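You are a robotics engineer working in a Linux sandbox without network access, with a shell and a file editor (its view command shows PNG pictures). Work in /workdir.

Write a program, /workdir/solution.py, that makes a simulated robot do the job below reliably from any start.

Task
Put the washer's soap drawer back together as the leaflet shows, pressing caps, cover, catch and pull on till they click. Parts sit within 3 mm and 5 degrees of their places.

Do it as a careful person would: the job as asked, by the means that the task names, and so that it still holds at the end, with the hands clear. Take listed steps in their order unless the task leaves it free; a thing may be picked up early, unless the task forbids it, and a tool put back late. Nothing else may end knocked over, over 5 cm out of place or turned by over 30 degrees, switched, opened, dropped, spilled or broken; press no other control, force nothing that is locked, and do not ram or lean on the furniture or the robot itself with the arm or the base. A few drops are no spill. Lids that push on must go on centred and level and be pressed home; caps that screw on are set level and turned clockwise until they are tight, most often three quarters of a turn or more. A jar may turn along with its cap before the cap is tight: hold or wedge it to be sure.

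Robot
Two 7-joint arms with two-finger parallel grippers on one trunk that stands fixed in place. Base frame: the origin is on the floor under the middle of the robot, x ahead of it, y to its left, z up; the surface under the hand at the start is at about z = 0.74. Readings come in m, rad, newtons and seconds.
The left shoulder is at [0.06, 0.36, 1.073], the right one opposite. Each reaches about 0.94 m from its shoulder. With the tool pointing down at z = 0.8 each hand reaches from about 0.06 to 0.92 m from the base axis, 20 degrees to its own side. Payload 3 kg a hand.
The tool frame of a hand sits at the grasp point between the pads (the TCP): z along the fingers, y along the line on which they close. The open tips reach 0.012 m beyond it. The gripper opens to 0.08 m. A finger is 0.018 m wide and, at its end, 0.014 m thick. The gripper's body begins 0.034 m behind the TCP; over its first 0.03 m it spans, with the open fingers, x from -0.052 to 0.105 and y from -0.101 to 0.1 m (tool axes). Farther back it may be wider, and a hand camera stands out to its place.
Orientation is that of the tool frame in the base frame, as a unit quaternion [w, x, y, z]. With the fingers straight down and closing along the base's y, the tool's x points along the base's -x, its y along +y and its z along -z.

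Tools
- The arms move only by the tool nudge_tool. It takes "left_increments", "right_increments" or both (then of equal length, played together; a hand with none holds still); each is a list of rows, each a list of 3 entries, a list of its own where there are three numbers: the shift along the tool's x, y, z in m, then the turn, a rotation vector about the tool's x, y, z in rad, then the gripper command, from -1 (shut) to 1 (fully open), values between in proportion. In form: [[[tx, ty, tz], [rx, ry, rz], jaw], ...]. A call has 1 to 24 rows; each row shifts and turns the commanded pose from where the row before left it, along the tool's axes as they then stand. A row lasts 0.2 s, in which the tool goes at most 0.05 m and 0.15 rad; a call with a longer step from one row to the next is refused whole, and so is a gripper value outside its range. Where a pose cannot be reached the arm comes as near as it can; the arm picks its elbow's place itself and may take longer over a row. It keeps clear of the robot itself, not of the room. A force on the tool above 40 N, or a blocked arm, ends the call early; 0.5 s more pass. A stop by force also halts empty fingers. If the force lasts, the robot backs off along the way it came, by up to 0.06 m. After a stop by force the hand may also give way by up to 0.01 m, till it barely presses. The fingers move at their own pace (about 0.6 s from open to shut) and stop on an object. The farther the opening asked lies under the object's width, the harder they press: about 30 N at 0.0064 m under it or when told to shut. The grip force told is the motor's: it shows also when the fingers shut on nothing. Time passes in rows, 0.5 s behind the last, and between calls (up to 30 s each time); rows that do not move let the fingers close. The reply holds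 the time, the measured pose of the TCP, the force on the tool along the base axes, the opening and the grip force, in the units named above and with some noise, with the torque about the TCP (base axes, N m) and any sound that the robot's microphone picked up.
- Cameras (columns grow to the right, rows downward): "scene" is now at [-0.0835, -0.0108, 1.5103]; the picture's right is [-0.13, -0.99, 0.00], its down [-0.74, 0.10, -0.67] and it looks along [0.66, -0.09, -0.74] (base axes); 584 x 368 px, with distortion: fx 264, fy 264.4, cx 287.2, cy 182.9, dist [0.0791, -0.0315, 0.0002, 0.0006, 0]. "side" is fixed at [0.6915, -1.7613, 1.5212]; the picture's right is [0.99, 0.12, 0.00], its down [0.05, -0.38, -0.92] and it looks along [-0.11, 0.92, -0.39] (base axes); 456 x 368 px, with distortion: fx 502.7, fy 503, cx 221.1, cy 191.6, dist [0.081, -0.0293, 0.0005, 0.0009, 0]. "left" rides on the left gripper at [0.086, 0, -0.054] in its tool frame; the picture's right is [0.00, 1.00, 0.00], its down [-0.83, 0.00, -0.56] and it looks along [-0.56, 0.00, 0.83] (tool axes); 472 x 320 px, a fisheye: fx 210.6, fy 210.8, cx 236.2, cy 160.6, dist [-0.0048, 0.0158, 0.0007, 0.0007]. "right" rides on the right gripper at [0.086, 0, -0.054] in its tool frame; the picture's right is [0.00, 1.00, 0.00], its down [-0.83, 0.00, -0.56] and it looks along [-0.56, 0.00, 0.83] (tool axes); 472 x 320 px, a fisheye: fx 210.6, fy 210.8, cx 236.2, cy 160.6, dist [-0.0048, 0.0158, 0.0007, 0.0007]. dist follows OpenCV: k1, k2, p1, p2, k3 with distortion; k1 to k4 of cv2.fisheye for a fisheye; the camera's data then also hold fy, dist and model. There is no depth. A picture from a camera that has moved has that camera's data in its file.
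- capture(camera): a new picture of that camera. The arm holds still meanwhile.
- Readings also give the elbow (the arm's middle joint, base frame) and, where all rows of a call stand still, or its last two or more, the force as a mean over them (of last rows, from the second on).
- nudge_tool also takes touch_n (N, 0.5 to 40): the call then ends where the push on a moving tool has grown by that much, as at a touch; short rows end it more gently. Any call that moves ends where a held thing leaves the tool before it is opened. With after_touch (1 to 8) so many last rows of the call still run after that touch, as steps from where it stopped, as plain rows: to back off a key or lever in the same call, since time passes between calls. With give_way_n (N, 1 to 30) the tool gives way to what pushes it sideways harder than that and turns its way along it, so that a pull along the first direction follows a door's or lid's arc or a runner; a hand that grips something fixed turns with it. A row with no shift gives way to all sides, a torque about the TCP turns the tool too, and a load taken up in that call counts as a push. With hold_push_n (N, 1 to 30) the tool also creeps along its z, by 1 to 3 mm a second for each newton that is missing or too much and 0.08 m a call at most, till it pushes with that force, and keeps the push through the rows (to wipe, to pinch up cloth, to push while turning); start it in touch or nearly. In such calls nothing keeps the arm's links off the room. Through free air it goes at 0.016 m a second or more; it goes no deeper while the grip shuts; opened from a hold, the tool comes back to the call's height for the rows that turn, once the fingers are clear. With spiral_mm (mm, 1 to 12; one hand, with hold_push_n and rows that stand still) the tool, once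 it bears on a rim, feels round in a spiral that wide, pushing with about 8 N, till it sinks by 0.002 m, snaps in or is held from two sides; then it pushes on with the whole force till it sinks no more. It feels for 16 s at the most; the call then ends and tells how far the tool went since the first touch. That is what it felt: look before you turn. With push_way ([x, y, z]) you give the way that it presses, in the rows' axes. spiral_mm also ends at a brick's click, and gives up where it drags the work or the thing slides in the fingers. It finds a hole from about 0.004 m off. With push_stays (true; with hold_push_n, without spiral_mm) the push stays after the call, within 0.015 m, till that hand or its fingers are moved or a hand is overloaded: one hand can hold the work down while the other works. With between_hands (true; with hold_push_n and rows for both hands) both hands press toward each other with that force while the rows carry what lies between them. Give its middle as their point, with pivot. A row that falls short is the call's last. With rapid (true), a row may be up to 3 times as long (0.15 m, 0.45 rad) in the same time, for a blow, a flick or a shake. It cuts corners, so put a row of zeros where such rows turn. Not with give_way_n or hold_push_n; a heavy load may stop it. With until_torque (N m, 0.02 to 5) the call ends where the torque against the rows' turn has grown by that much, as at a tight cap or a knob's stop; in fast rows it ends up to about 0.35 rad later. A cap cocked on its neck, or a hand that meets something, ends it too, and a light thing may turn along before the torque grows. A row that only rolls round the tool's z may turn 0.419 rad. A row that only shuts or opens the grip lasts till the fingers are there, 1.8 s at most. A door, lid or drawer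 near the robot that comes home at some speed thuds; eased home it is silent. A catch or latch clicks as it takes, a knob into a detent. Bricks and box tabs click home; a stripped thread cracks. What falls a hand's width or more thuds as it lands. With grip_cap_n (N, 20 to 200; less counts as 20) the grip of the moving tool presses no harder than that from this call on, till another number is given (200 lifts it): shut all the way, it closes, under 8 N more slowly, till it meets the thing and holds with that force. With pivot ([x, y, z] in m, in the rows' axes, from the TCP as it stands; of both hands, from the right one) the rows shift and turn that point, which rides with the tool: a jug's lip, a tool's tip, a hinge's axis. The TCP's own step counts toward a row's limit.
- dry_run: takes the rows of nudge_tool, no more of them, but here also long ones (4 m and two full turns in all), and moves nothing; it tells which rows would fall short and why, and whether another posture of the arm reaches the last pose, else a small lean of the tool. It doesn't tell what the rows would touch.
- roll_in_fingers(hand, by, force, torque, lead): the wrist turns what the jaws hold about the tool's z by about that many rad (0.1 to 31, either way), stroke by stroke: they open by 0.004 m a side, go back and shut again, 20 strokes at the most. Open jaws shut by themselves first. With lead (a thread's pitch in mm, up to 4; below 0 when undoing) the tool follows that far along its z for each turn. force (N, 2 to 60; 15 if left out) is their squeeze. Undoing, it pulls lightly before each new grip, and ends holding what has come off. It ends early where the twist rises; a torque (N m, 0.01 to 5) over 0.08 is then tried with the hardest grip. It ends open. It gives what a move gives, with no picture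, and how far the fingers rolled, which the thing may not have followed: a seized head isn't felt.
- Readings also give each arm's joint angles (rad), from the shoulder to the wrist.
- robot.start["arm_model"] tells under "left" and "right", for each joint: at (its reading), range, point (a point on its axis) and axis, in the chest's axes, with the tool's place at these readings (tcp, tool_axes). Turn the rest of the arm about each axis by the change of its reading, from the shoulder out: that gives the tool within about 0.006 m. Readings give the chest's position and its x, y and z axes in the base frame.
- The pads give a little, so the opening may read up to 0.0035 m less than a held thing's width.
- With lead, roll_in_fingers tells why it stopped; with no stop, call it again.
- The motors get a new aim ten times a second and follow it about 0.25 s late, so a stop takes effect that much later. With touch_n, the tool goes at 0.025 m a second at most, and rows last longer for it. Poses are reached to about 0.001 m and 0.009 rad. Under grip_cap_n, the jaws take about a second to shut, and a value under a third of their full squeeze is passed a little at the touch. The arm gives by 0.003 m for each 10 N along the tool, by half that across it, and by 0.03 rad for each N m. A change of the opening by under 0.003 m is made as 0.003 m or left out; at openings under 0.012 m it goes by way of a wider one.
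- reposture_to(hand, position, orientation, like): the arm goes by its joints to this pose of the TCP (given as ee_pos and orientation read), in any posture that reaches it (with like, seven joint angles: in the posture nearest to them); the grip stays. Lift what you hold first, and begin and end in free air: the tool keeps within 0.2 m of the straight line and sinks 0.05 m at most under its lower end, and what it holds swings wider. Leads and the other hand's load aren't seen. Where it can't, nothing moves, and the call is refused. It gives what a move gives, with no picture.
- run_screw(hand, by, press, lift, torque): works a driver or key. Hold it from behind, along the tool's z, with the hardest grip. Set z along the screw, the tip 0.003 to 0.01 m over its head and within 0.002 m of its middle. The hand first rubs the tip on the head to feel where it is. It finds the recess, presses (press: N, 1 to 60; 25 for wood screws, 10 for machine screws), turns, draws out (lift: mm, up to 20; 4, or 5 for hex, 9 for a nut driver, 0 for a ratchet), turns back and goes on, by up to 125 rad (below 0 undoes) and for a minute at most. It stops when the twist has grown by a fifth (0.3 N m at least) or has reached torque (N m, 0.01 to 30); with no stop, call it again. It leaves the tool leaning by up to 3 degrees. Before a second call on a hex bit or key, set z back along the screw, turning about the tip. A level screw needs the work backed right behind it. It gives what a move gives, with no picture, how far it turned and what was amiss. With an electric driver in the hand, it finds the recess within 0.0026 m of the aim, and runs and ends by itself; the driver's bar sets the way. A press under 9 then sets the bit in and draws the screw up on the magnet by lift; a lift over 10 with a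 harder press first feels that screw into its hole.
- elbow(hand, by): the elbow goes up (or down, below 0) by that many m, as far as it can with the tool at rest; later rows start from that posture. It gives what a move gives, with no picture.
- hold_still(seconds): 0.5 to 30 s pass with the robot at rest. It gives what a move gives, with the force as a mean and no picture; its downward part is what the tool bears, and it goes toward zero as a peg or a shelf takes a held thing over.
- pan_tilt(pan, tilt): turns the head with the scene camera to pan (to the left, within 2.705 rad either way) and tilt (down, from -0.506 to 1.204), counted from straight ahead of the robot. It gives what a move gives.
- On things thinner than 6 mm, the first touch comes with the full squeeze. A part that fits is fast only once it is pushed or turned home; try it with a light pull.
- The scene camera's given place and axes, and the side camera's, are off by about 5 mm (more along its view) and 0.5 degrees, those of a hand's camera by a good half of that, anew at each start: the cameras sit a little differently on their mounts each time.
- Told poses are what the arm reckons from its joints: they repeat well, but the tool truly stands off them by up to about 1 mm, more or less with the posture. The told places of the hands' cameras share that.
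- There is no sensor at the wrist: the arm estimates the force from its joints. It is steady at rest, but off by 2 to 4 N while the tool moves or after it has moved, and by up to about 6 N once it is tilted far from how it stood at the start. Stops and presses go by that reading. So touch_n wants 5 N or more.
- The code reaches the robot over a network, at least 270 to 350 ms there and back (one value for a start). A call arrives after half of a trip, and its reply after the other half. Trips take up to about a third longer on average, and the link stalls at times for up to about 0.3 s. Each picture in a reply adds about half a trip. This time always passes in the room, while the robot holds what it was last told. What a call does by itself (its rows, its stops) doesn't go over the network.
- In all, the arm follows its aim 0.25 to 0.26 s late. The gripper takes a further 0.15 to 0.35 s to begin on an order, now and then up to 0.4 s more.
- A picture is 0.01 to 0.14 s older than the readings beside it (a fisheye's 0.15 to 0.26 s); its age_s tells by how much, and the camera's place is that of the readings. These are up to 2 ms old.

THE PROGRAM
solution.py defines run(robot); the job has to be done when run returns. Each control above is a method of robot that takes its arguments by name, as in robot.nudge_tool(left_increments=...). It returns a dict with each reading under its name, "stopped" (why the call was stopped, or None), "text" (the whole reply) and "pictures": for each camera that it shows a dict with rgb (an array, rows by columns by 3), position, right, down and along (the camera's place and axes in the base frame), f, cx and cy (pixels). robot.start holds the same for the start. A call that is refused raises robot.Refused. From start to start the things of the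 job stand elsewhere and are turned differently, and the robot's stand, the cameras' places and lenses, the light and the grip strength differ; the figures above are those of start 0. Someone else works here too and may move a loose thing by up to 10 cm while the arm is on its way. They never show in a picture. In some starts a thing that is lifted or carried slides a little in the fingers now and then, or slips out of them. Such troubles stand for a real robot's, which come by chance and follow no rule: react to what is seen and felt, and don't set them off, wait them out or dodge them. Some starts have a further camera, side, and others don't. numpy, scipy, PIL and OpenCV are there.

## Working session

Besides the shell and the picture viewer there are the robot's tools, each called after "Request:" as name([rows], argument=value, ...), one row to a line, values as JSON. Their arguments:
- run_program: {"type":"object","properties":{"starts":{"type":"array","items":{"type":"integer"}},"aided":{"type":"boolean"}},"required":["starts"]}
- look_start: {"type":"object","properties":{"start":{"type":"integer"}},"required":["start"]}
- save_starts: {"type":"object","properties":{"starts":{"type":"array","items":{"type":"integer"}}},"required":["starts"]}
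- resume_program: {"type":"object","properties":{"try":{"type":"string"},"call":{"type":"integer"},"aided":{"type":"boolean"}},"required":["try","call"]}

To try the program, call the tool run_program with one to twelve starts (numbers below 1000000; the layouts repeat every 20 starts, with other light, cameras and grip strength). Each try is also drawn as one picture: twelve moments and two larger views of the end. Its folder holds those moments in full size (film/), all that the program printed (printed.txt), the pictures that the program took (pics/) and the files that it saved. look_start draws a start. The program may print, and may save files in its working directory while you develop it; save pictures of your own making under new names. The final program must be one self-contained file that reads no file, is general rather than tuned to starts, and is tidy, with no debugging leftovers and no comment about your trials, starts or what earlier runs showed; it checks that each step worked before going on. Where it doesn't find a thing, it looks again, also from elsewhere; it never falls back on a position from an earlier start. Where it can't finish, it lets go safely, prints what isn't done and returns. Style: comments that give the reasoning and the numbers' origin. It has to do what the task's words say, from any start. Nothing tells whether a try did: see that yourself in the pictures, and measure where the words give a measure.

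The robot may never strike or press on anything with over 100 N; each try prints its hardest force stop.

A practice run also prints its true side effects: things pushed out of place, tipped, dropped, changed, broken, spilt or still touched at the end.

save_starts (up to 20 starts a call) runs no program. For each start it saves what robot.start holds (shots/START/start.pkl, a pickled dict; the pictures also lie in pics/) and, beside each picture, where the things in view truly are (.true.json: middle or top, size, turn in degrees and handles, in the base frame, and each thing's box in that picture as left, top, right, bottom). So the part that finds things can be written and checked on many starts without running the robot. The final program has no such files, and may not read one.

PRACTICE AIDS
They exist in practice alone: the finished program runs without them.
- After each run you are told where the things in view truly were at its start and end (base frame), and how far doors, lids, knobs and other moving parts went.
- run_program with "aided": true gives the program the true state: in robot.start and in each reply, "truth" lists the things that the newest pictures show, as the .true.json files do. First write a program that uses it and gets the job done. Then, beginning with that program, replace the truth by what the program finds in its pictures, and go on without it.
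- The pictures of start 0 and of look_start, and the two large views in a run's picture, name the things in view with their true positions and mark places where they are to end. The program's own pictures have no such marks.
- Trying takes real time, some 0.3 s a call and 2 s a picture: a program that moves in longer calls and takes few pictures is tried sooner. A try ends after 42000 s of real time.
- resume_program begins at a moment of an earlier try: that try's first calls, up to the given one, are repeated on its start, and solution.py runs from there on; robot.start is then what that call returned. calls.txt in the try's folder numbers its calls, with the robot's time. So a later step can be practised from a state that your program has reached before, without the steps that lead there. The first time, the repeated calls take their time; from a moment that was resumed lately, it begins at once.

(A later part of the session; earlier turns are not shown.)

```bash
cd /workdir; cat src/a_geo.py src/b_shape.py src/c_parts.py
```

```text
from collections import namedtuple
from functools import cached_property, lru_cache
from itertools import islice

import cv2
import numpy as np
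from scipy import ndimage
from scipy.spatial import ConvexHull, KDTree
from scipy.spatial.transform import Rotation

MM = 0.001
DEG = np.pi / 180
HANDS = ("left", "right")


# ----------------------------------------------------------------------------
# Poses are 4 x 4 matrices.
# ----------------------------------------------------------------------------

def pose(position=(0, 0, 0), rotation=None):
    T = np.eye(4)
    T[:3, 3] = position
    if rotation is not None:
        T[:3, :3] = rotation
    return T


def shift(x=0.0, y=0.0, z=0.0):
    return pose((x, y, z))


def turn(x=0.0, y=0.0, z=0.0):
    """The pose that turns by this rotation vector."""
    return pose(rotation=cv2.Rodrigues(np.array([x, y, z], float))[0])


def rotvec(T):
    return Rotation.from_matrix(T[:3, :3]).as_rotvec()


def inv(T):
    return pose(-T[:3, :3].T @ T[:3, 3], T[:3, :3].T)


def apply(T, points):
    return np.asarray(points) @ T[:3, :3].T + T[:3, 3]


def apply_each(poses, points):
    """The points under each of many poses."""
    return points @ np.swapaxes(poses[..., :3, :3], -1, -2) + poses[..., None, :3, 3]


def raised(T, by):
    return shift(z=by) @ T


def nudged(T, step):
    """T after a small step (shift, rotation vector) along its own axes."""
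    return T @ shift(*step[:3]) @ turn(*step[3:])


def step_between(A, B):
    """The step for which nudged(A, step) is B."""
    D = inv(A) @ B
    return np.r_[D[:3, 3], rotvec(D)]


def apart(A, B):
    """Distance and angle between two poses."""
    step = step_between(A, B)
    return np.linalg.norm(step[:3]), np.linalg.norm(step[3:])


def between(A, B, share):
    return nudged(A, step_between(A, B) * share)


def heading_of(v):
    return np.arctan2(v[1], v[0])


def wrap(angle):
    return (angle + np.pi) % (2 * np.pi) - np.pi


def unit(v):
    return v / (np.linalg.norm(v, axis=-1, keepdims=True) + 1e-12)


# ----------------------------------------------------------------------------
# Shapes: unions of convex prisms, given in mm.
# ----------------------------------------------------------------------------

class Prism:
    """A convex outline drawn out from lo to hi along the x (0), y (1) or z (2) axis."""

    def __init__(self, outline, lo, hi, axis=2, drawn=True):
        order = np.roll([0, 1, 2], axis + 1)
        outline = np.asarray(outline, float)[ConvexHull(outline).vertices] * MM
        count = len(outline)
        self.low = np.c_[outline, np.full(count, lo * MM)][:, order]
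        self.high = np.c_[outline, np.full(count, hi * MM)][:, order]
        self.corners, self.axis = np.vstack([self.low, self.high]), np.eye(3)[axis]
        self.sides = unit(np.cross(np.roll(self.low, -1, 0) - self.low, self.axis))
        self.normals = np.vstack([self.sides, self.axis, -self.axis])
        self.offsets = np.r_[np.sum(self.sides * self.low, 1), hi * MM, -lo * MM]
        self.drawn = drawn          # False: it hides and collides, but shows no clear edges

    def edges(self):
        """Each edge as its two ends and the normals of its two faces."""
        for i, side in enumerate(self.sides):
            j = (i + 1) % len(self.sides)
            yield self.high[i], self.high[j], self.axis, side
            yield self.low[i], self.low[j], -self.axis, side
            yield self.low[j], self.high[j], side, self.sides[j]

    def skin(self, mesh):
        """Points all over its sides, about mesh apart."""
        def marks(a, b):
            return np.linspace(a, b, 2 + int(np.linalg.norm(b - a) / mesh))

        ring = np.vstack([marks(a, b)[1:] for a, b in zip(self.low, np.roll(self.low, -1, 0))])
        return (ring[:, None] + marks(0, self.high[0] - self.low[0])).reshape(-1, 3)


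def rounded(u0, u1, v0, v1, radius):
    """Outline of a rectangle with rounded corners, counter-clockwise."""
    if radius == 0:
        return [(u1, v1), (u0, v1), (u0, v0), (u1, v0)]
    centres = rounded(u0 + radius, u1 - radius, v0 + radius, v1 - radius, 0)
    return [(u + radius * np.cos(a), v + radius * np.sin(a))
            for k, (u, v) in enumerate(centres) for a in (k + np.arange(4) / 3) * np.pi / 2]


def box(x0, x1, y0, y1, z0, z1, radius=0, drawn=True):
    return Prism(rounded(min(x0, x1), max(x0, x1), min(y0, y1), max(y0, y1), radius),
                 z0, z1, drawn=drawn)


def plate(half_thick, half_wide, z0, z1, radius):
    """A plate across the x axis."""
    return Prism(rounded(-half_wide, half_wide, z0, z1, radius), -half_thick, half_thick, axis=0)


def cylinder(x, y, radius, z0, z1, drawn=True):
    a = np.arange(7.5, 360, 15) * DEG
    return Prism(np.c_[x + radius * np.cos(a), y + radius * np.sin(a)], z0, z1, drawn=drawn)


def tub(half_long, half_wide, wall, floor, height, corner=0):
    """An open box; rounded corners are cut back by corner."""
    a, b, c = half_long, half_wide, corner
    return [box(c - a, a - c, c - b, b - c, 0, floor),
            box(c - a, a - c, b - wall, b, 0, height), box(c - a, a - c, -b, wall - b, 0, height),
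            box(a - wall, a, c - b, b - c, 0, height), box(-a, wall - a, c - b, b - c, 0, height)]


class Shape:
    """Prisms with points along the convex edges of their union, for fitting to pictures.

    The box round the first few (main) prisms is the block by which a part is first recognised.
    """

    def __init__(self, prisms, tone="white", main=1, mesh=8 * MM):
        self.prisms, self.tone = prisms, tone
        self.normals = np.vstack([p.normals for p in prisms])
        self.offsets = np.concatenate([p.offsets for p in prisms])
        self.starts = np.cumsum([0] + [len(p.offsets) for p in prisms[:-1]])
        self.corners = np.vstack([p.corners for p in prisms])
        self.lo, self.hi = self.corners.min(0), self.corners.max(0)
        self.middle = (self.lo + self.hi) / 2
        block = np.vstack([p.corners for p in prisms[:main]])
        self.block = block.min(0), block.max(0)
        self.size = np.linalg.norm(self.hi - self.lo)
        self.skin = np.vstack([p.skin(mesh) for p in prisms])
        spacing = np.clip(np.max(self.hi - self.lo) / 80, 0.7 * MM, 2 * MM)
        rows = []
        for number, (a, b, n1, n2) in enumerate(e for p in prisms if p.drawn for e in p.edges()):
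            count = max(1, round(np.linalg.norm(b - a) / spacing))
            along = (np.arange(count)[:, None] + 0.5) / count
            rows.append(np.c_[a + along * (b - a),
                              np.tile(np.r_[unit(b - a), n1, n2, number], (count, 1))])
        rows = np.vstack(rows) if rows else np.zeros((0, 13))
        # An edge of one prism is an edge of the union only if both its faces end there.
        P, n1, n2, e = rows[:, :3], rows[:, 6:9], rows[:, 9:12], 0.15 * MM
        square = np.sum(n1 * n2, 1) < 0.5
        buried = self.distance(P + e * (n1 + n2)) < 0
        for probe in (n1 - n2, n2 - n1):
            buried |= square & (self.distance(P + e * probe) < 0)
        rows = rows[~buried]
        self.points, self.tangents = rows[:, :3], rows[:, 3:6]
        self.face1, self.face2, self.edge = rows[:, 6:9], rows[:, 9:12], rows[:, 12].astype(int)

    def distance(self, points):
        """How far points lie outside (below 0: inside); too little off corners, never too much."""
        if len(points) == 0:
            return np.zeros(0)
        heights = points @ self.normals.T - self.offsets
        return np.maximum.reduceat(heights, self.starts, axis=1).min(1)

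    def nearest(self, points, far):
        """The least distance of these points, or far if none is nearer."""
        points = points[np.all((points > self.lo - far) & (points < self.hi + far), 1)]
        return min(far, self.distance(points).min()) if len(points) else far

    def crossing(self, eye, points):
        """Where the sight lines enter and leave each prism (0 at the eye, 1 at the point)."""
        slope = (points - eye) @ self.normals.T
        slope[np.abs(slope) < 1e-12] = 1e-12
        t = (self.offsets - self.normals @ eye) / slope
        enter = np.maximum.reduceat(np.where(slope < 0, t, 0), self.starts, axis=1)
        leave = np.minimum.reduceat(np.where(slope > 0, t, np.inf), self.starts, axis=1)
        return np.where(enter < leave, enter, np.inf)

    def first_hit(self, eye, points):
        return self.crossing(eye, points).min(1) if len(points) else np.zeros(0)


def gap(one, A, other, B, far):
    """The room between two shapes at poses A and B, or far if there is more."""
    D = inv(A) @ B
    if np.linalg.norm(apply(D, other.middle) - one.middle) > (one.size + other.size) / 2 + far:
        return far
    return min(one.nearest(apply(D, other.skin), far), other.nearest(apply(inv(D), one.skin), far))


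class Relief:
    """How high the table and what stands on it reach, for every square mm.

    What lies above the relief is free, and so is the straight way down to it.
    """

    ORIGIN, CELLS = np.array([0.1, -1.0]), (1200, 2000)

    def __init__(self, solids, table):
        heights = np.full(self.CELLS, table, np.float32)
        for shape, T in solids:
            for prism in shape.prisms:
                cells = self.cells(apply(T, prism.corners))
                patch = tuple(slice(lo, hi + 1) for lo, hi in zip(cells.min(0), cells.max(0)))
                spots = self.ORIGIN + np.moveaxis(np.mgrid[patch], 0, -1) * MM
                normals = prism.normals @ T[:3, :3].T + [0, 0, 1e-9]
                z = (prism.offsets + normals @ T[:3, 3] - spots @ normals[:, :2].T) / normals[:, 2]
                top, bottom = z[..., normals[:, 2] > 0].min(-1), z[..., normals[:, 2] < 0].max(-1)
                heights[patch] = np.maximum(heights[patch], np.where(top > bottom, top, 0))
        self.table, self.widened = table, {0: heights}

    def cells(self, points):
        return np.clip(np.rint((points[..., :2] - self.ORIGIN) / MM).astype(int), 0, np.array(self.CELLS) - 1)

    def above(self, points, margin):
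        """How far points lie above all that is within margin mm to their sides."""
        if margin not in self.widened:
            self.widened[margin] = cv2.dilate(self.widened[0], np.ones((2 * margin + 1,) * 2, np.uint8))
        cells = self.cells(points)
        return points[..., 2] - self.widened[margin][cells[..., 0], cells[..., 1]]

    def clearance(self, shape, poses, margin):
        """How far a shape stays above the relief at each of many poses."""
        batches = np.array_split(poses, 1 + len(poses) // 300)
        return np.concatenate([self.above(apply_each(b, shape.skin), margin).min(1) for b in batches])


# ----------------------------------------------------------------------------
# The drawer. Each part's frame lies under its foot, with z up as it is mounted; the body's x
# points to the rail for the front panel. The sizes were measured in the cameras' pictures.
# ----------------------------------------------------------------------------

def ribs(x, y, along, depth, height):
    """A pair of guide ribs that stand out by depth along the x (0) or y (1) axis from (x, y)."""
    inner, outer = 2.3, 4.5
    if along == 0:
        return [box(x, x + depth, y + s * inner, y + s * outer, 0, height) for s in (-1, 1)]
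    return [box(x + s * inner, x + s * outer, y, y + depth, 0, height) for s in (-1, 1)]


SHAPES = {
    "body": Shape(tub(120, 62.5, 2.5, 4, 52)
                  + ribs(117.5, 0, 0, -6, 46) + ribs(-117.5, 0, 0, 6, 46)
                  + ribs(31, 60, 1, -6, 46) + ribs(-31, -60, 1, 6, 46)
                  + [cylinder(75, 31, 7.3, 0, 15.5), cylinder(75, 31, 4.8, 0, 34),
                     box(-101.3, -83.3, -38, -24, 0, 35.5), box(-98.3, -86.3, -35.2, -26.8, 0, 44),
                     box(120, 125, -12, 12, 2.5, 50), box(125, 129, -22, 22, 2.5, 51)], main=5),
    "divider": Shape([box(-116.3, 116.3, -2, 2, 0, 46.2)]
                     + ribs(31, 1.5, 1, 6, 44) + ribs(-31, -1.5, 1, -6, 44), "grey"),
    "green": Shape([plate(1.9, 28, 0, 51, 3)], "green"),
    "gate": Shape([plate(1.9, 28, 0, 44, 2), plate(1.9, 13, 20, 60, 6)], "orange"),
    "insert": Shape(tub(66.2, 28.2, 2.7, 2.5, 42.2, 1.4)
                    + [box(18.4, 21.9, -27, 27, 0, 37.2), cylinder(-28.1, 0, 4.9, 0, 30)], "blue", main=5),
    "cover": Shape([box(-66.3, 66.3, -28, 28, 7.5, 10.4, 3), box(-22, 22, -3.5, 3.5, 8, 26, 1),
                    box(-63, 63, -25, 25, 0, 8, drawn=False)], "blue"),
    "catch": Shape([box(-15, 15, -10, 10, 12, 22, 4), box(-12.3, 12.3, -8.8, 8.8, 0, 13, 2)], "red", main=2),
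    "cap": Shape([cylinder(0, 0, 8.65, 0.4, 26.5)], "purple"),
    "panel": Shape([box(-10, 10, -75, 75, 0, 71, 2), box(10, 27.7, -51.7, 51.7, 1, 21.7),
                    cylinder(19.3, 35, 2.8, 20, 31.5), cylinder(19.3, -35, 2.8, 20, 31.5)]),
    "pull": Shape([box(-8.5, 8.5, -52, 52, 0, 20, 4)], "silver"),
    "rack": Shape([box(-110, 110, -55, 55, 0, 6)], "orange"),
    "leaflet": Shape([box(-209, 209, -95, 95, 0, 1, drawn=False),
                      Prism([(-96, 0), (39, 265), (42, 265), (96, 0)], -210, 210, 0)], mesh=40 * MM),
}

# The leaflet's steps in their order: on which part each belongs, where in that part's frame (mm),
# and how far it slides from the first engagement to there.
Seat = namedtuple("Seat", "base place travel")
SEATS = {"divider": Seat("body", (0, 0, 4), 44), "green": Seat("body", (31, 31, 4), 44),
         "gate": Seat("body", (-31, -31, 4), 44), "insert": Seat("body", (-42.5, 31, 4), 46),
         "cap1": Seat("insert", (-28.1, 0, 11.5), 18), "cap2": Seat("body", (75, 31, 15.5), 18),
         "cover": Seat("insert", (0, 0, 34.6), 7.5), "catch": Seat("body", (-92.3, -31, 35.5), 8.5),
         "panel": Seat("body", (130.5, 0, 0.5), 50), "pull": Seat("panel", (19.3, 0, 21.7), 10)}
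CLICKING = ("cap", "cover", "catch", "pull")

# How many turns about its upright axis leave a part the same, where that is not two.
FOLD = {"body": 1, "leaflet": 1, "insert": 1, "panel": 1, "cap": 12}

# The sockets in a part's underside: their places along y, and how far from each the face is solid (mm).
SOCKETS = {"cap": ((0,), 7.2), "catch": ((0,), 7), "pull": ((-35, 35), 6)}

# Which of its own directions may point down when a part lies free, the usual one first.
UPRIGHT, OVER = (0, 0, -1), (0, 0, 1)
RESTS = {"divider": [UPRIGHT, (0, 1, 0)], "green": [(1, 0, 0)], "gate": [(1, 0, 0)],
         "insert": [UPRIGHT, (0, 1, 0), (0, -1, 0), OVER], "cover": [UPRIGHT, (0, 1, 2), OVER],
         "catch": [UPRIGHT, (0, 1, 0), (1, 0, 0), OVER], "cap": [(1, 0, 0), UPRIGHT, OVER],
         "panel": [UPRIGHT, (-1, 0, 0), (1, 0, 0)], "pull": [UPRIGHT, (1, 0, 0), OVER]}


def kind(name):
    """The two caps are called cap1 and cap2."""
    return name.rstrip("12")


def shape_of(name):
    return SHAPES[kind(name)]


def twins(name):
    count = FOLD.get(kind(name), 2)
    return np.array([turn(z=2 * np.pi * i / count) for i in range(count)])


def middle_of(name, T):
    return apply(T, shape_of(name).middle)


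def solids_of(things, without=()):
    return [(shape_of(name), T) for name, T in things.items() if name not in without]


def farthest(name, A, B):
    """How far a part's corners move between two poses, at the most; twins count as the same."""
    corners = shape_of(name).corners
    return np.linalg.norm(apply_each(A @ twins(name), corners) - apply(B, corners), axis=2).max(1).min()


def seat_of(things, name):
    return things[SEATS[name].base] @ shift(*np.array(SEATS[name].place) * MM)


Offset = namedtuple("Offset", "near up angle")


def off_seat(things, name):
    """Whether a part is in its seat, if not right down yet, and how far it is too high and turned."""
    T, seat = things[name], seat_of(things, name)
    off = middle_of(name, inv(seat) @ T) - shape_of(name).middle
    angle = (np.arccos(np.clip(T[:3, 2] @ seat[:3, 2], -1, 1)) if kind(name) == "cap"
             else min(apart(twin, T)[1] for twin in seat @ twins(name)))
    return Offset(np.hypot(*off[:2]) < 4 * MM and abs(off[2]) < 12 * MM and angle < 10 * DEG, off[2], angle)


def standing(shape, R):
    """The pose with this turn in which a shape touches the plane z = 0, its middle over the origin."""
    T = pose(rotation=R[:3, :3]) @ shift(*-shape.middle)
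    return raised(T, -apply(T, shape.corners)[:, 2].min())


@lru_cache(None)
def rests(part):
    """The poses in which a part lies still on the plane z = 0."""
    shape, poses = SHAPES[part], []
    planes = ConvexHull(shape.corners - shape.middle).equations
    for down in RESTS.get(part, [UPRIGHT]):
        for _ in range(4):          # it tips onto the face of its hull that lies under its middle
            down = planes[np.argmax(planes[:, :3] @ down / -planes[:, 3]), :3]
        axis = np.cross(down, UPRIGHT) + [1e-6, 0, 0]
        poses.append(standing(shape, turn(*unit(axis) * np.arccos(np.clip(-down[2], -1, 1)))))
    return poses
```

```bash
cd /workdir; cat src/d_fit.py src/e_arm.py
```

```text
# ----------------------------------------------------------------------------
# Pictures, and fitting shapes to their edges.
# ----------------------------------------------------------------------------

BRIGHT = np.array([0.3, 0.5, 0.2])
# Mixes of red, green and blue that are 0 on anything grey or white and high on a part's colour.
TONES = {"green": (-0.6, 1.0, -0.4), "orange": (1.0, 0.0, -1.0), "blue": (-1.0, 0.3, 0.7),
         "red": (1.0, -0.6, -0.4), "purple": (0.4, -1.0, 0.6)}
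# How far a hand's camera may sit off its told place, by the robot's description (most along its view).
MOUNT = np.array([3 * MM, 3 * MM, 5 * MM, 0.4 * DEG, 0.4 * DEG, 0.4 * DEG])


def marks(pixels, normals):
    """Edge points with their directions, such that 20 degrees count as much as two pixels."""
    angle = 2 * heading_of(normals.T)
    return np.c_[pixels, 3 * np.cos(angle), 3 * np.sin(angle)]


class Picture:
    """One picture of a hand's fisheye camera."""

    def __init__(self, shot, hand, mounts):
        self.hand, self.mounts = hand, mounts
        self.hands = []             # (shape, pose) of what the robot itself hides
        self.loads = {}             # poses of the parts that it holds
        axes = np.array([shot["right"], shot["down"], shot["along"]], float).T
        self.told = pose(shot["position"], Rotation.from_matrix(axes).as_matrix())
        self.tool = self.told @ inv(LENS)
        self.focal = np.array([shot["f"], shot.get("fy", shot["f"])])
        self.centre = np.array([shot["cx"], shot["cy"]])
        self.dist = np.asarray(shot["dist"], float)
        self.rgb = np.asarray(shot["rgb"], np.float32)
        self.size = np.array(self.rgb.shape[1::-1])
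        # The table fills most of a picture and is grey: it gives the colour cast and exposure.
        inner = self.rgb[:self.size[1] * 2 // 3:3, self.size[0] // 5:-self.size[0] // 5:3]
        inner = inner.reshape(-1, 3) + 1
        cast = np.median(inner / (inner @ BRIGHT)[:, None], axis=0)
        self.image = (self.rgb / cast).astype(np.float32)
        self.smooth, self.claims = {}, {}
        self.settled, self.slip = np.eye(4), np.eye(4)

    @property
    def camera(self):
        """Where the camera truly is: the told place, its mount's error and this picture's own."""
        return self.told @ self.mounts[self.hand] @ self.settled @ self.slip

    def settle(self):
        """Keeps the camera where the last fit has put it."""
        self.settled, self.slip = self.settled @ self.slip, np.eye(4)

    def pixels(self, points):
        """Pixels of points given in the camera's own axes."""
        r = np.hypot(points[..., 0], points[..., 1]) + 1e-12
        angle = np.arctan2(r, points[..., 2])
        bent = angle * np.polyval(np.r_[self.dist[::-1], 1], angle * angle)
        return self.centre + self.focal * points[..., :2] * (bent / r)[..., None]

    def project(self, points):
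        return self.pixels(apply(inv(self.camera), points))

    def rays(self, pixels):
        flat = (np.asarray(pixels, float) - self.centre) / self.focal
        bent = np.linalg.norm(flat, axis=-1) + 1e-12
        angle = bent
        for _ in range(6):
            angle = bent / np.polyval(np.r_[self.dist[::-1], 1], angle * angle)
        own = np.concatenate([flat * (np.sin(angle) / bent)[..., None], np.cos(angle)[..., None]], -1)
        return own @ self.camera[:3, :3].T

    def inside(self, pixels, margin=3):
        """Within the frame and within the lens's circle, which spans the picture's width."""
        return (np.all((pixels > margin) & (pixels < self.size - 1 - margin), -1)
                & (np.linalg.norm(pixels - self.centre, axis=-1) < self.size[0] / 2 - 4 - margin))

    def shows(self, points, solids):
        """Which of these points lie in the picture and behind none of the solids."""
        seen = self.inside(self.project(points))
        for shape, T in solids:
            seen &= shape.first_hit(apply(inv(T), self.camera[:3, 3]), apply(inv(T), points)) > 0.995
        return seen

    def depths(self, solids):
        """For each pixel, how far away the nearest of the solids is."""
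        pixels = np.moveaxis(np.mgrid[:self.size[1]:4, :self.size[0]:4][::-1], 0, -1) + 1.5
        eye, depths = self.camera[:3, 3], np.full(pixels.shape[:2], 9.0)
        ends = eye + self.rays(pixels.reshape(-1, 2))
        for shape, T in solids:
            depths = np.minimum(depths, shape.first_hit(apply(inv(T), eye), apply(inv(T), ends)).reshape(depths.shape))
        return cv2.resize(depths * self.inside(pixels), tuple(self.size), interpolation=cv2.INTER_NEAREST)

    @cached_property
    def open(self):
        """1 at the pixels that show the room rather than the robot's hands, else 0."""
        return cv2.erode((self.depths(self.hands) > 1).astype(np.float32), np.ones((7, 7)))

    def claimed(self, edge_marks, things):
        """Which of these edge points one of the things accounts for."""
        known = [np.zeros((0, 4))]
        for name, T in things.items():
            key = name, T.tobytes()
            if key not in self.claims:
                self.claims[key] = marks(*Outline(shape_of(name), T, self).in_picture(T))
            known.append(self.claims[key])
        return np.isfinite(KDTree(np.vstack(known)).query(edge_marks, distance_upper_bound=2.5)[0])

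    def blurred(self, blur):
        if blur not in self.smooth:
            self.smooth[blur] = cv2.GaussianBlur(self.image, (0, 0), blur)
        return self.smooth[blur]

    def sample(self, pixels, blur=0.5):
        flat = np.ascontiguousarray(pixels, np.float32).reshape(len(pixels), -1, 2)
        values = cv2.remap(self.blurred(blur), flat, None, cv2.INTER_CUBIC, borderMode=cv2.BORDER_REPLICATE)
        return values.reshape(pixels.shape[:-1] + (3,))


class Outline:
    """The edges of a shape at a pose that a picture should show, with what to expect at each.

    Light comes from above, so a top face is brighter than what adjoins it. A coloured part has
    more of its colour than what lies behind it, and a white part is brighter than the table.
    """

    def __init__(self, shape, T, picture, others=(), pitch=1.5):
        eye = apply(inv(T), picture.camera[:3, 3])
        sight = unit(eye - shape.points)
        f1, f2 = np.sum(shape.face1 * sight, 1), np.sum(shape.face2 * sight, 1)
        up = T[2, :3]
        rim = (f1 > 0) != (f2 > 0)
        first = np.where(rim, f1 > 0, shape.face1 @ up > shape.face2 @ up)[:, None]
        face, other = np.where(first, shape.face1, shape.face2), np.where(first, shape.face2, shape.face1)
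        square = np.sum(face * other, 1) < 0.5
        top = (face @ up > 0.7) & square
        keep = np.flatnonzero(rim | (top & (f1 > 0) & (f2 > 0)))
        pixels = picture.project(apply(T, shape.points[keep]))
        keep, pixels = keep[picture.inside(pixels)], pixels[picture.inside(pixels)]
        cells = np.c_[np.floor(pixels / pitch), shape.edge[keep]] @ [1, 1e3, 1e6]
        keep = keep[np.sort(np.unique(cells, return_index=True)[1])]

        points, sight = shape.points[keep], sight[keep]
        across = unit(np.cross(shape.tangents[keep], sight))
        outward = np.where(rim[keep, None], face[keep] + other[keep], other[keep])
        across *= np.sign(np.sum(across * outward, 1))[:, None]
        seen = shape.first_hit(eye, points + 0.05 * MM * (face[keep] + other[keep])) > 0.999
        behind = shape.first_hit(eye, points + 0.4 * MM * across) < np.inf
        world = apply(T, points + 0.4 * MM * across)
        light_behind = np.zeros(len(keep), bool)
        for blocker, B in others:
            hit = blocker.first_hit(apply(inv(B), picture.camera[:3, 3]), apply(inv(B), world))
            seen &= hit > 0.995
            light_behind |= hit < np.inf
        free, top = rim[keep] & ~behind, top[keep]

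        mix = np.zeros((len(keep), 3))
        mix[top] = BRIGHT
        either = np.zeros(len(keep), bool)
        if shape.tone in TONES:
            mix[free] = TONES[shape.tone]
        elif shape.tone == "white":
            mix[free] = BRIGHT
            either = free & light_behind & ~top
        else:
            mix[free] = BRIGHT
            either = free & (light_behind | ~top)
        use = seen & mix.any(1)
        self.picture, self.index = picture, keep[use]
        self.points, self.across, self.mix = points[use], across[use], mix[use]
        self.either, self.free, self.top = either[use], free[use], top[use]
        self.tangents, self.edge = shape.tangents[self.index], shape.edge[self.index]

    def __len__(self):
        return len(self.index)

    def in_picture(self, T):
        """The pixels of the edge points and the unit normals there, pointing outward."""
        to_camera = inv(self.picture.camera) @ T
        at, ahead, out = (self.picture.pixels(apply(to_camera, self.points + 0.1 * MM * d))
                          for d in (0, self.tangents, self.across))
        normal = unit((ahead - at)[:, ::-1] * [1, -1])
        return at, normal * np.sign(np.sum(normal * (out - at), 1))[:, None]

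    def measure(self, T, reach):
        """Finds the nearest fitting edge within reach pixels: (pixels, normals, contrast)."""
        at, normal = self.in_picture(T)
        offsets = np.arange(-reach - 1, reach + 1.01, 0.5)
        colours = self.picture.sample(at[:, None] + offsets[:, None] * normal[:, None])
        profile = np.einsum("nkc,nc->nk", colours, self.mix)
        # Neighbours on one straight edge are averaged against the grain.
        joined = (self.edge[1:] == self.edge[:-1]) & (np.linalg.norm(np.diff(at, axis=0), axis=1) < 6)
        for _ in range(2):
            flow = np.diff(profile, axis=0) * joined[:, None] / 3
            profile[:-1] += flow
            profile[1:] -= flow
        drop = profile[:, :-2] - profile[:, 2:]
        drop[self.either] = np.abs(drop[self.either])
        before, here, after = drop[:, :-2], drop[:, 1:-1], drop[:, 2:]
        offsets = offsets[2:-2]
        merit = np.where((here >= before) & (here > after), np.sqrt(np.maximum(here, 0)), 0)
        best = np.argmax(merit * np.exp(-0.5 * (offsets / (0.7 * reach)) ** 2), 1)
        row = np.arange(len(at))
        a, b, c = before[row, best], here[row, best], after[row, best]
        offset = offsets[best] + 0.25 * (a - c) / np.minimum(a - 2 * b + c, -1e-6)
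        found = merit[row, best] > 0
        return at + np.where(found, offset, 0)[:, None] * normal, normal, np.where(found, b, 0)


def edge_rows(outline, T, targets, normals):
    """Misses in pixels, and how they change with a step of the shape and of the camera."""
    picture = outline.picture
    to_camera = inv(picture.camera) @ T
    points = apply(to_camera, outline.points)
    at = picture.pixels(points)
    slope = np.stack([np.sum((picture.pixels(points + 1e-5 * d) - at) * normals, 1) / 1e-5
                      for d in np.eye(3)], 1)
    own = slope @ to_camera[:3, :3]
    return (np.sum((targets - at) * normals, 1), np.c_[own, np.cross(outline.points, own)],
            -np.c_[slope, np.cross(points, slope)])


def edge_weights(miss, contrast, reach):
    """Faint edges count less, and far-off ones (something else's) not at all."""
    near = np.clip(1 - (miss / max(1.5, reach)) ** 2, 0, 1) ** 2
    return near * np.clip((contrast - 1.5) / 8, 0, 1)


class Guess:
    """A pose that is to be fitted, and how far (mm, degrees) it may be off along a frame's axes."""

    def __init__(self, name, T, spread, frame=None):
        self.name, self.shape, self.prior, self.T = name, shape_of(name), T, T
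        C = inv(T) @ (shift(*apply(T, self.shape.middle)) if frame is None else frame)
        R = C[:3, :3].T
        self.root = np.block([[R, R @ np.cross(C[:3, 3], np.eye(3))], [np.zeros((3, 3)), R]])
        self.root /= (np.array(spread) * np.repeat([MM, DEG], 3))[:, None]
        self.edges = []             # for each picture: its edge points' marks, and how well each shows

    @property
    def found(self):
        return np.array([weights.sum() for _, weights in self.edges])

    @property
    def sought(self):
        return np.array([len(weights) for _, weights in self.edges])

    @property
    def support(self):
        """The share of the expected edges that the pictures show; a handful of them proves little."""
        return self.found.sum() / (self.sought.sum() + 15)


def adjust(guesses, pictures, blockers, reaches=(8, 5, 3, 2, 2), slack=None, mount=None):
    """Fits poses to the edges in pictures by reweighted least squares.

    blockers lists for each picture the other (shape, pose) that may hide something. Each picture's
    camera may shift by its slack (mm); with mount, that hand's camera is calibrated as well.
    """
    first = 6 * len(guesses)
    size = first + 6 * len(pictures) + 6
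    slack = [0.2] * len(pictures) if slack is None else slack
    for picture in pictures:
        picture.slip = np.eye(4)
    for reach in reaches:
        H, g = np.zeros((size, size)), np.zeros(size)

        def pull(at, root, off):
            H[at:at + 6, at:at + 6] += root.T @ root
            g[at:at + 6] -= root.T @ root @ off

        for i, guess in enumerate(guesses):
            pull(6 * i, guess.root, step_between(guess.prior, guess.T))
            guess.edges = [(np.zeros((0, 4)), np.zeros(0))] * len(pictures)
            rest = [(b.shape, b.T) for b in guesses if b is not guess]
            for j, picture in enumerate(pictures):
                outline = Outline(guess.shape, guess.T, picture, rest + blockers[j])
                if len(outline) < 4:
                    continue
                targets, normals, contrast = outline.measure(guess.T, reach)
                miss, of_shape, of_camera = edge_rows(outline, guess.T, targets, normals)
                weight = edge_weights(miss, contrast, reach)
                J = np.zeros((len(miss), size))
                J[:, 6 * i:6 * i + 6], J[:, first + 6 * j:first + 6 * j + 6] = of_shape, of_camera
                J[:, -6:] = of_camera * (picture.hand == mount)
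                H += J.T @ (J * weight[:, None])
                g += J.T @ (weight * miss)
                guess.edges[j] = marks(targets, normals), weight
        for j, picture in enumerate(pictures):
            pull(first + 6 * j, np.diag(np.repeat([1 / MM, 5 / DEG], 3)) / slack[j],
                 step_between(np.eye(4), picture.slip))
        mounts = pictures[0].mounts
        pull(size - 6, np.diag(1 / MOUNT),
             step_between(np.eye(4), mounts.get(mount, np.eye(4))))
        steps = np.linalg.solve(H, g).reshape(-1, 6)
        for guess, step in zip(guesses, steps):
            guess.T = nudged(guess.T, step)
        for picture, step in zip(pictures, steps[len(guesses):]):
            picture.slip = nudged(picture.slip, step)
        if mount:
            mounts[mount] = nudged(mounts[mount], steps[-1])


# ----------------------------------------------------------------------------
# The hands' shape and the arms' kinematics.
# ----------------------------------------------------------------------------

DOWN = turn(y=np.pi)                        # the fingers point straight down
LENS = pose((0.086, 0, -0.054), np.array([[0, 1, 0], [-0.8268, 0, -0.5625], [-0.5625, 0, 0.8268]]).T)
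TIP = 12 * MM                               # the fingers reach this far beyond the TCP
PAD = 3.5 * MM                              # the middle of the pads lies this far beyond it
WIDEST = 80 * MM
NARROWEST = 13 * MM                         # to less than this the jaws open by way of a wider gap
LINK = 75 * MM                              # the radius of the arm's links

# The palm, the box on its back, the camera on its stalk, and the wrist with its knob.
PALM = Shape([Prism([(-34, -19), (-34, 19), (-100, 32), (-100, -32)], -102, 102, 1, False),
              box(-55, -25, -17, 17, -81, -42, drawn=False),
              Prism([(-72, 25), (-90, 25), (-46, 94), (-56, 108), (-68, 114), (-84, 100)], -14, 14, 1, False),
              box(-46, 46, -46, 46, -210, -100, 30, False), box(-28, 28, -87, 87, -160, -105, 20, False)],
             mesh=10 * MM)
CHIN = Shape(PALM.prisms[:1], mesh=10 * MM)        # what a hand's own camera sees of it


@lru_cache(None)
def fingers_at(half):
    """Both fingers, half mm from the middle: 14 mm thick at the pads, 26 mm farther back."""
    pad = [(0, 12), (14, 12), (14, -5), (0, -5)]
    shank = [(3, -5), (14, -5), (26, -22), (26, -35), (3, -35)]
    return Shape([Prism([(side * (half + y), z) for y, z in outline], -wide, wide, 0, False)
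                  for side in (-1, 1) for outline, wide in ((pad, 9), (shank, 10.5))], mesh=3 * MM)


def fingers(opening):
    return fingers_at(round(opening / MM) / 2)


def viewpoint(target, heading, slope, distance, aside=0.0):
    """The tool's pose whose camera sees the target along a heading and down by a slope."""
    eye = target - distance * (turn(z=heading) @ turn(y=slope))[:3, 0]
    T = turn(z=heading + aside) @ turn(y=slope - np.arcsin(LENS[2, 2])) @ DOWN
    return shift(*(eye - T[:3, :3] @ LENS[:3, 3])) @ T


class Arm:
    """Kinematics from robot.start["arm_model"], for many postures at once."""

    STRETCHED = 0.55        # the elbow's reading where the arm is all but straight

    def __init__(self, model, chest):
        self.at, self.range = np.array(model["at"]), np.array(model["range"])
        self.points, self.axes = apply(chest, model["point"]), unit(np.array(model["axis"]) @ chest[:3, :3].T)
        axes = Rotation.from_matrix(np.array(model["tool_axes"]).T).as_matrix()
        self.tool = chest @ pose(model["tcp"], axes)
        self.range[3, 0] = self.STRETCHED
        self.shoulder = self.points[0]

    def frames(self, q):
        """The tool's poses and the joints' points and axes at postures q (n x 7)."""
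        R, t = np.tile(np.eye(3), (len(q), 1, 1)), np.zeros((len(q), 3))
        points, axes = [], []
        for point, axis, angle in zip(self.points, self.axes, (q - self.at).T):
            points.append(R @ point + t)
            axes.append(R @ axis)
            K = np.cross(np.eye(3), axis)
            R = R @ (np.eye(3) + np.sin(angle)[:, None, None] * K + (1 - np.cos(angle))[:, None, None] * K @ K)
            t = points[-1] - R @ point
        T = np.tile(np.eye(4), (len(q), 1, 1))
        T[:, :3, :3], T[:, :3, 3] = R, t
        return T @ self.tool, np.stack(points, 1), np.stack(axes, 1)

    def solve(self, targets, seed=None):
        """Postures with the elbow up for these poses, and the room (rad) left to the joints' ends.

        The room is below 0 where a pose is out of reach.
        """
        targets = np.asarray(targets).reshape(-1, 4, 4)
        q = np.tile(self.at if seed is None else seed, (len(targets), 1))
        if seed is None:
            out, now = targets[:, :2, 3] - self.shoulder[:2], self.tool[:2, 3] - self.shoulder[:2]
            q[:, 0] += self.axes[0, 2] * (heading_of(out.T) - heading_of(now))
            T, _, axes = self.frames(q)
            D = np.swapaxes(T[:, :3, :3], 1, 2) @ targets[:, :3, :3]
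            roll = np.arctan2(D[:, 1, 0] - D[:, 0, 1], D[:, 0, 0] + D[:, 1, 1])
            q[:, 6] += roll * np.sum(axes[:, 6] * T[:, :3, 2], 1)
        for damping in np.r_[np.full(12, 1e-2), np.full(12, 1e-3), np.full(4, 1e-5)]:
            T, points, axes = self.frames(q)
            twist = Rotation.from_matrix(targets[:, :3, :3] @ np.swapaxes(T[:, :3, :3], 1, 2)).as_rotvec()
            miss = np.c_[targets[:, :3, 3] - T[:, :3, 3], 0.3 * twist]
            J = np.concatenate([np.cross(axes, T[:, None, :3, 3] - points), 0.3 * axes], 2)
            wish = -q * [0, 0, 0.3, 0, 0, 0, 0] * (damping > 1e-4)
            rest = miss - np.einsum("njk,nj->nk", J, wish)
            square = np.swapaxes(J, 1, 2) @ J + damping * np.eye(6)
            q += np.clip(wish + (J @ np.linalg.solve(square, rest[..., None]))[..., 0], -0.4, 0.4)
            q[:, :6] = np.clip(q[:, :6], *self.range[:6].T)
        if seed is None:
            q[:, 6] = self.range[6].mean() + wrap(q[:, 6] - self.range[6].mean())
        room = np.minimum(q - self.range[:, 0], self.range[:, 1] - q).min(1)
        return q, np.where(np.linalg.norm(miss, axis=1) < 1 * MM, room, -1)

    def balls(self, q):
        """Middles of balls of radius LINK that fill the upper arm, the forearm and the wrist."""
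        _, points, axes = self.frames(np.reshape(q, (-1, 7)))
        shoulder, elbow, wrist = points[:, 0], points[:, 3], points[:, 4]
        last = points[:, 6] + axes[:, 6] * np.sum((wrist - points[:, 6]) * axes[:, 6], 1)[:, None]
        return np.concatenate([np.linspace(shoulder, elbow, 4, endpoint=False, axis=1),
                               np.linspace(elbow, wrist, 7, axis=1), last[:, None]], 1)
```

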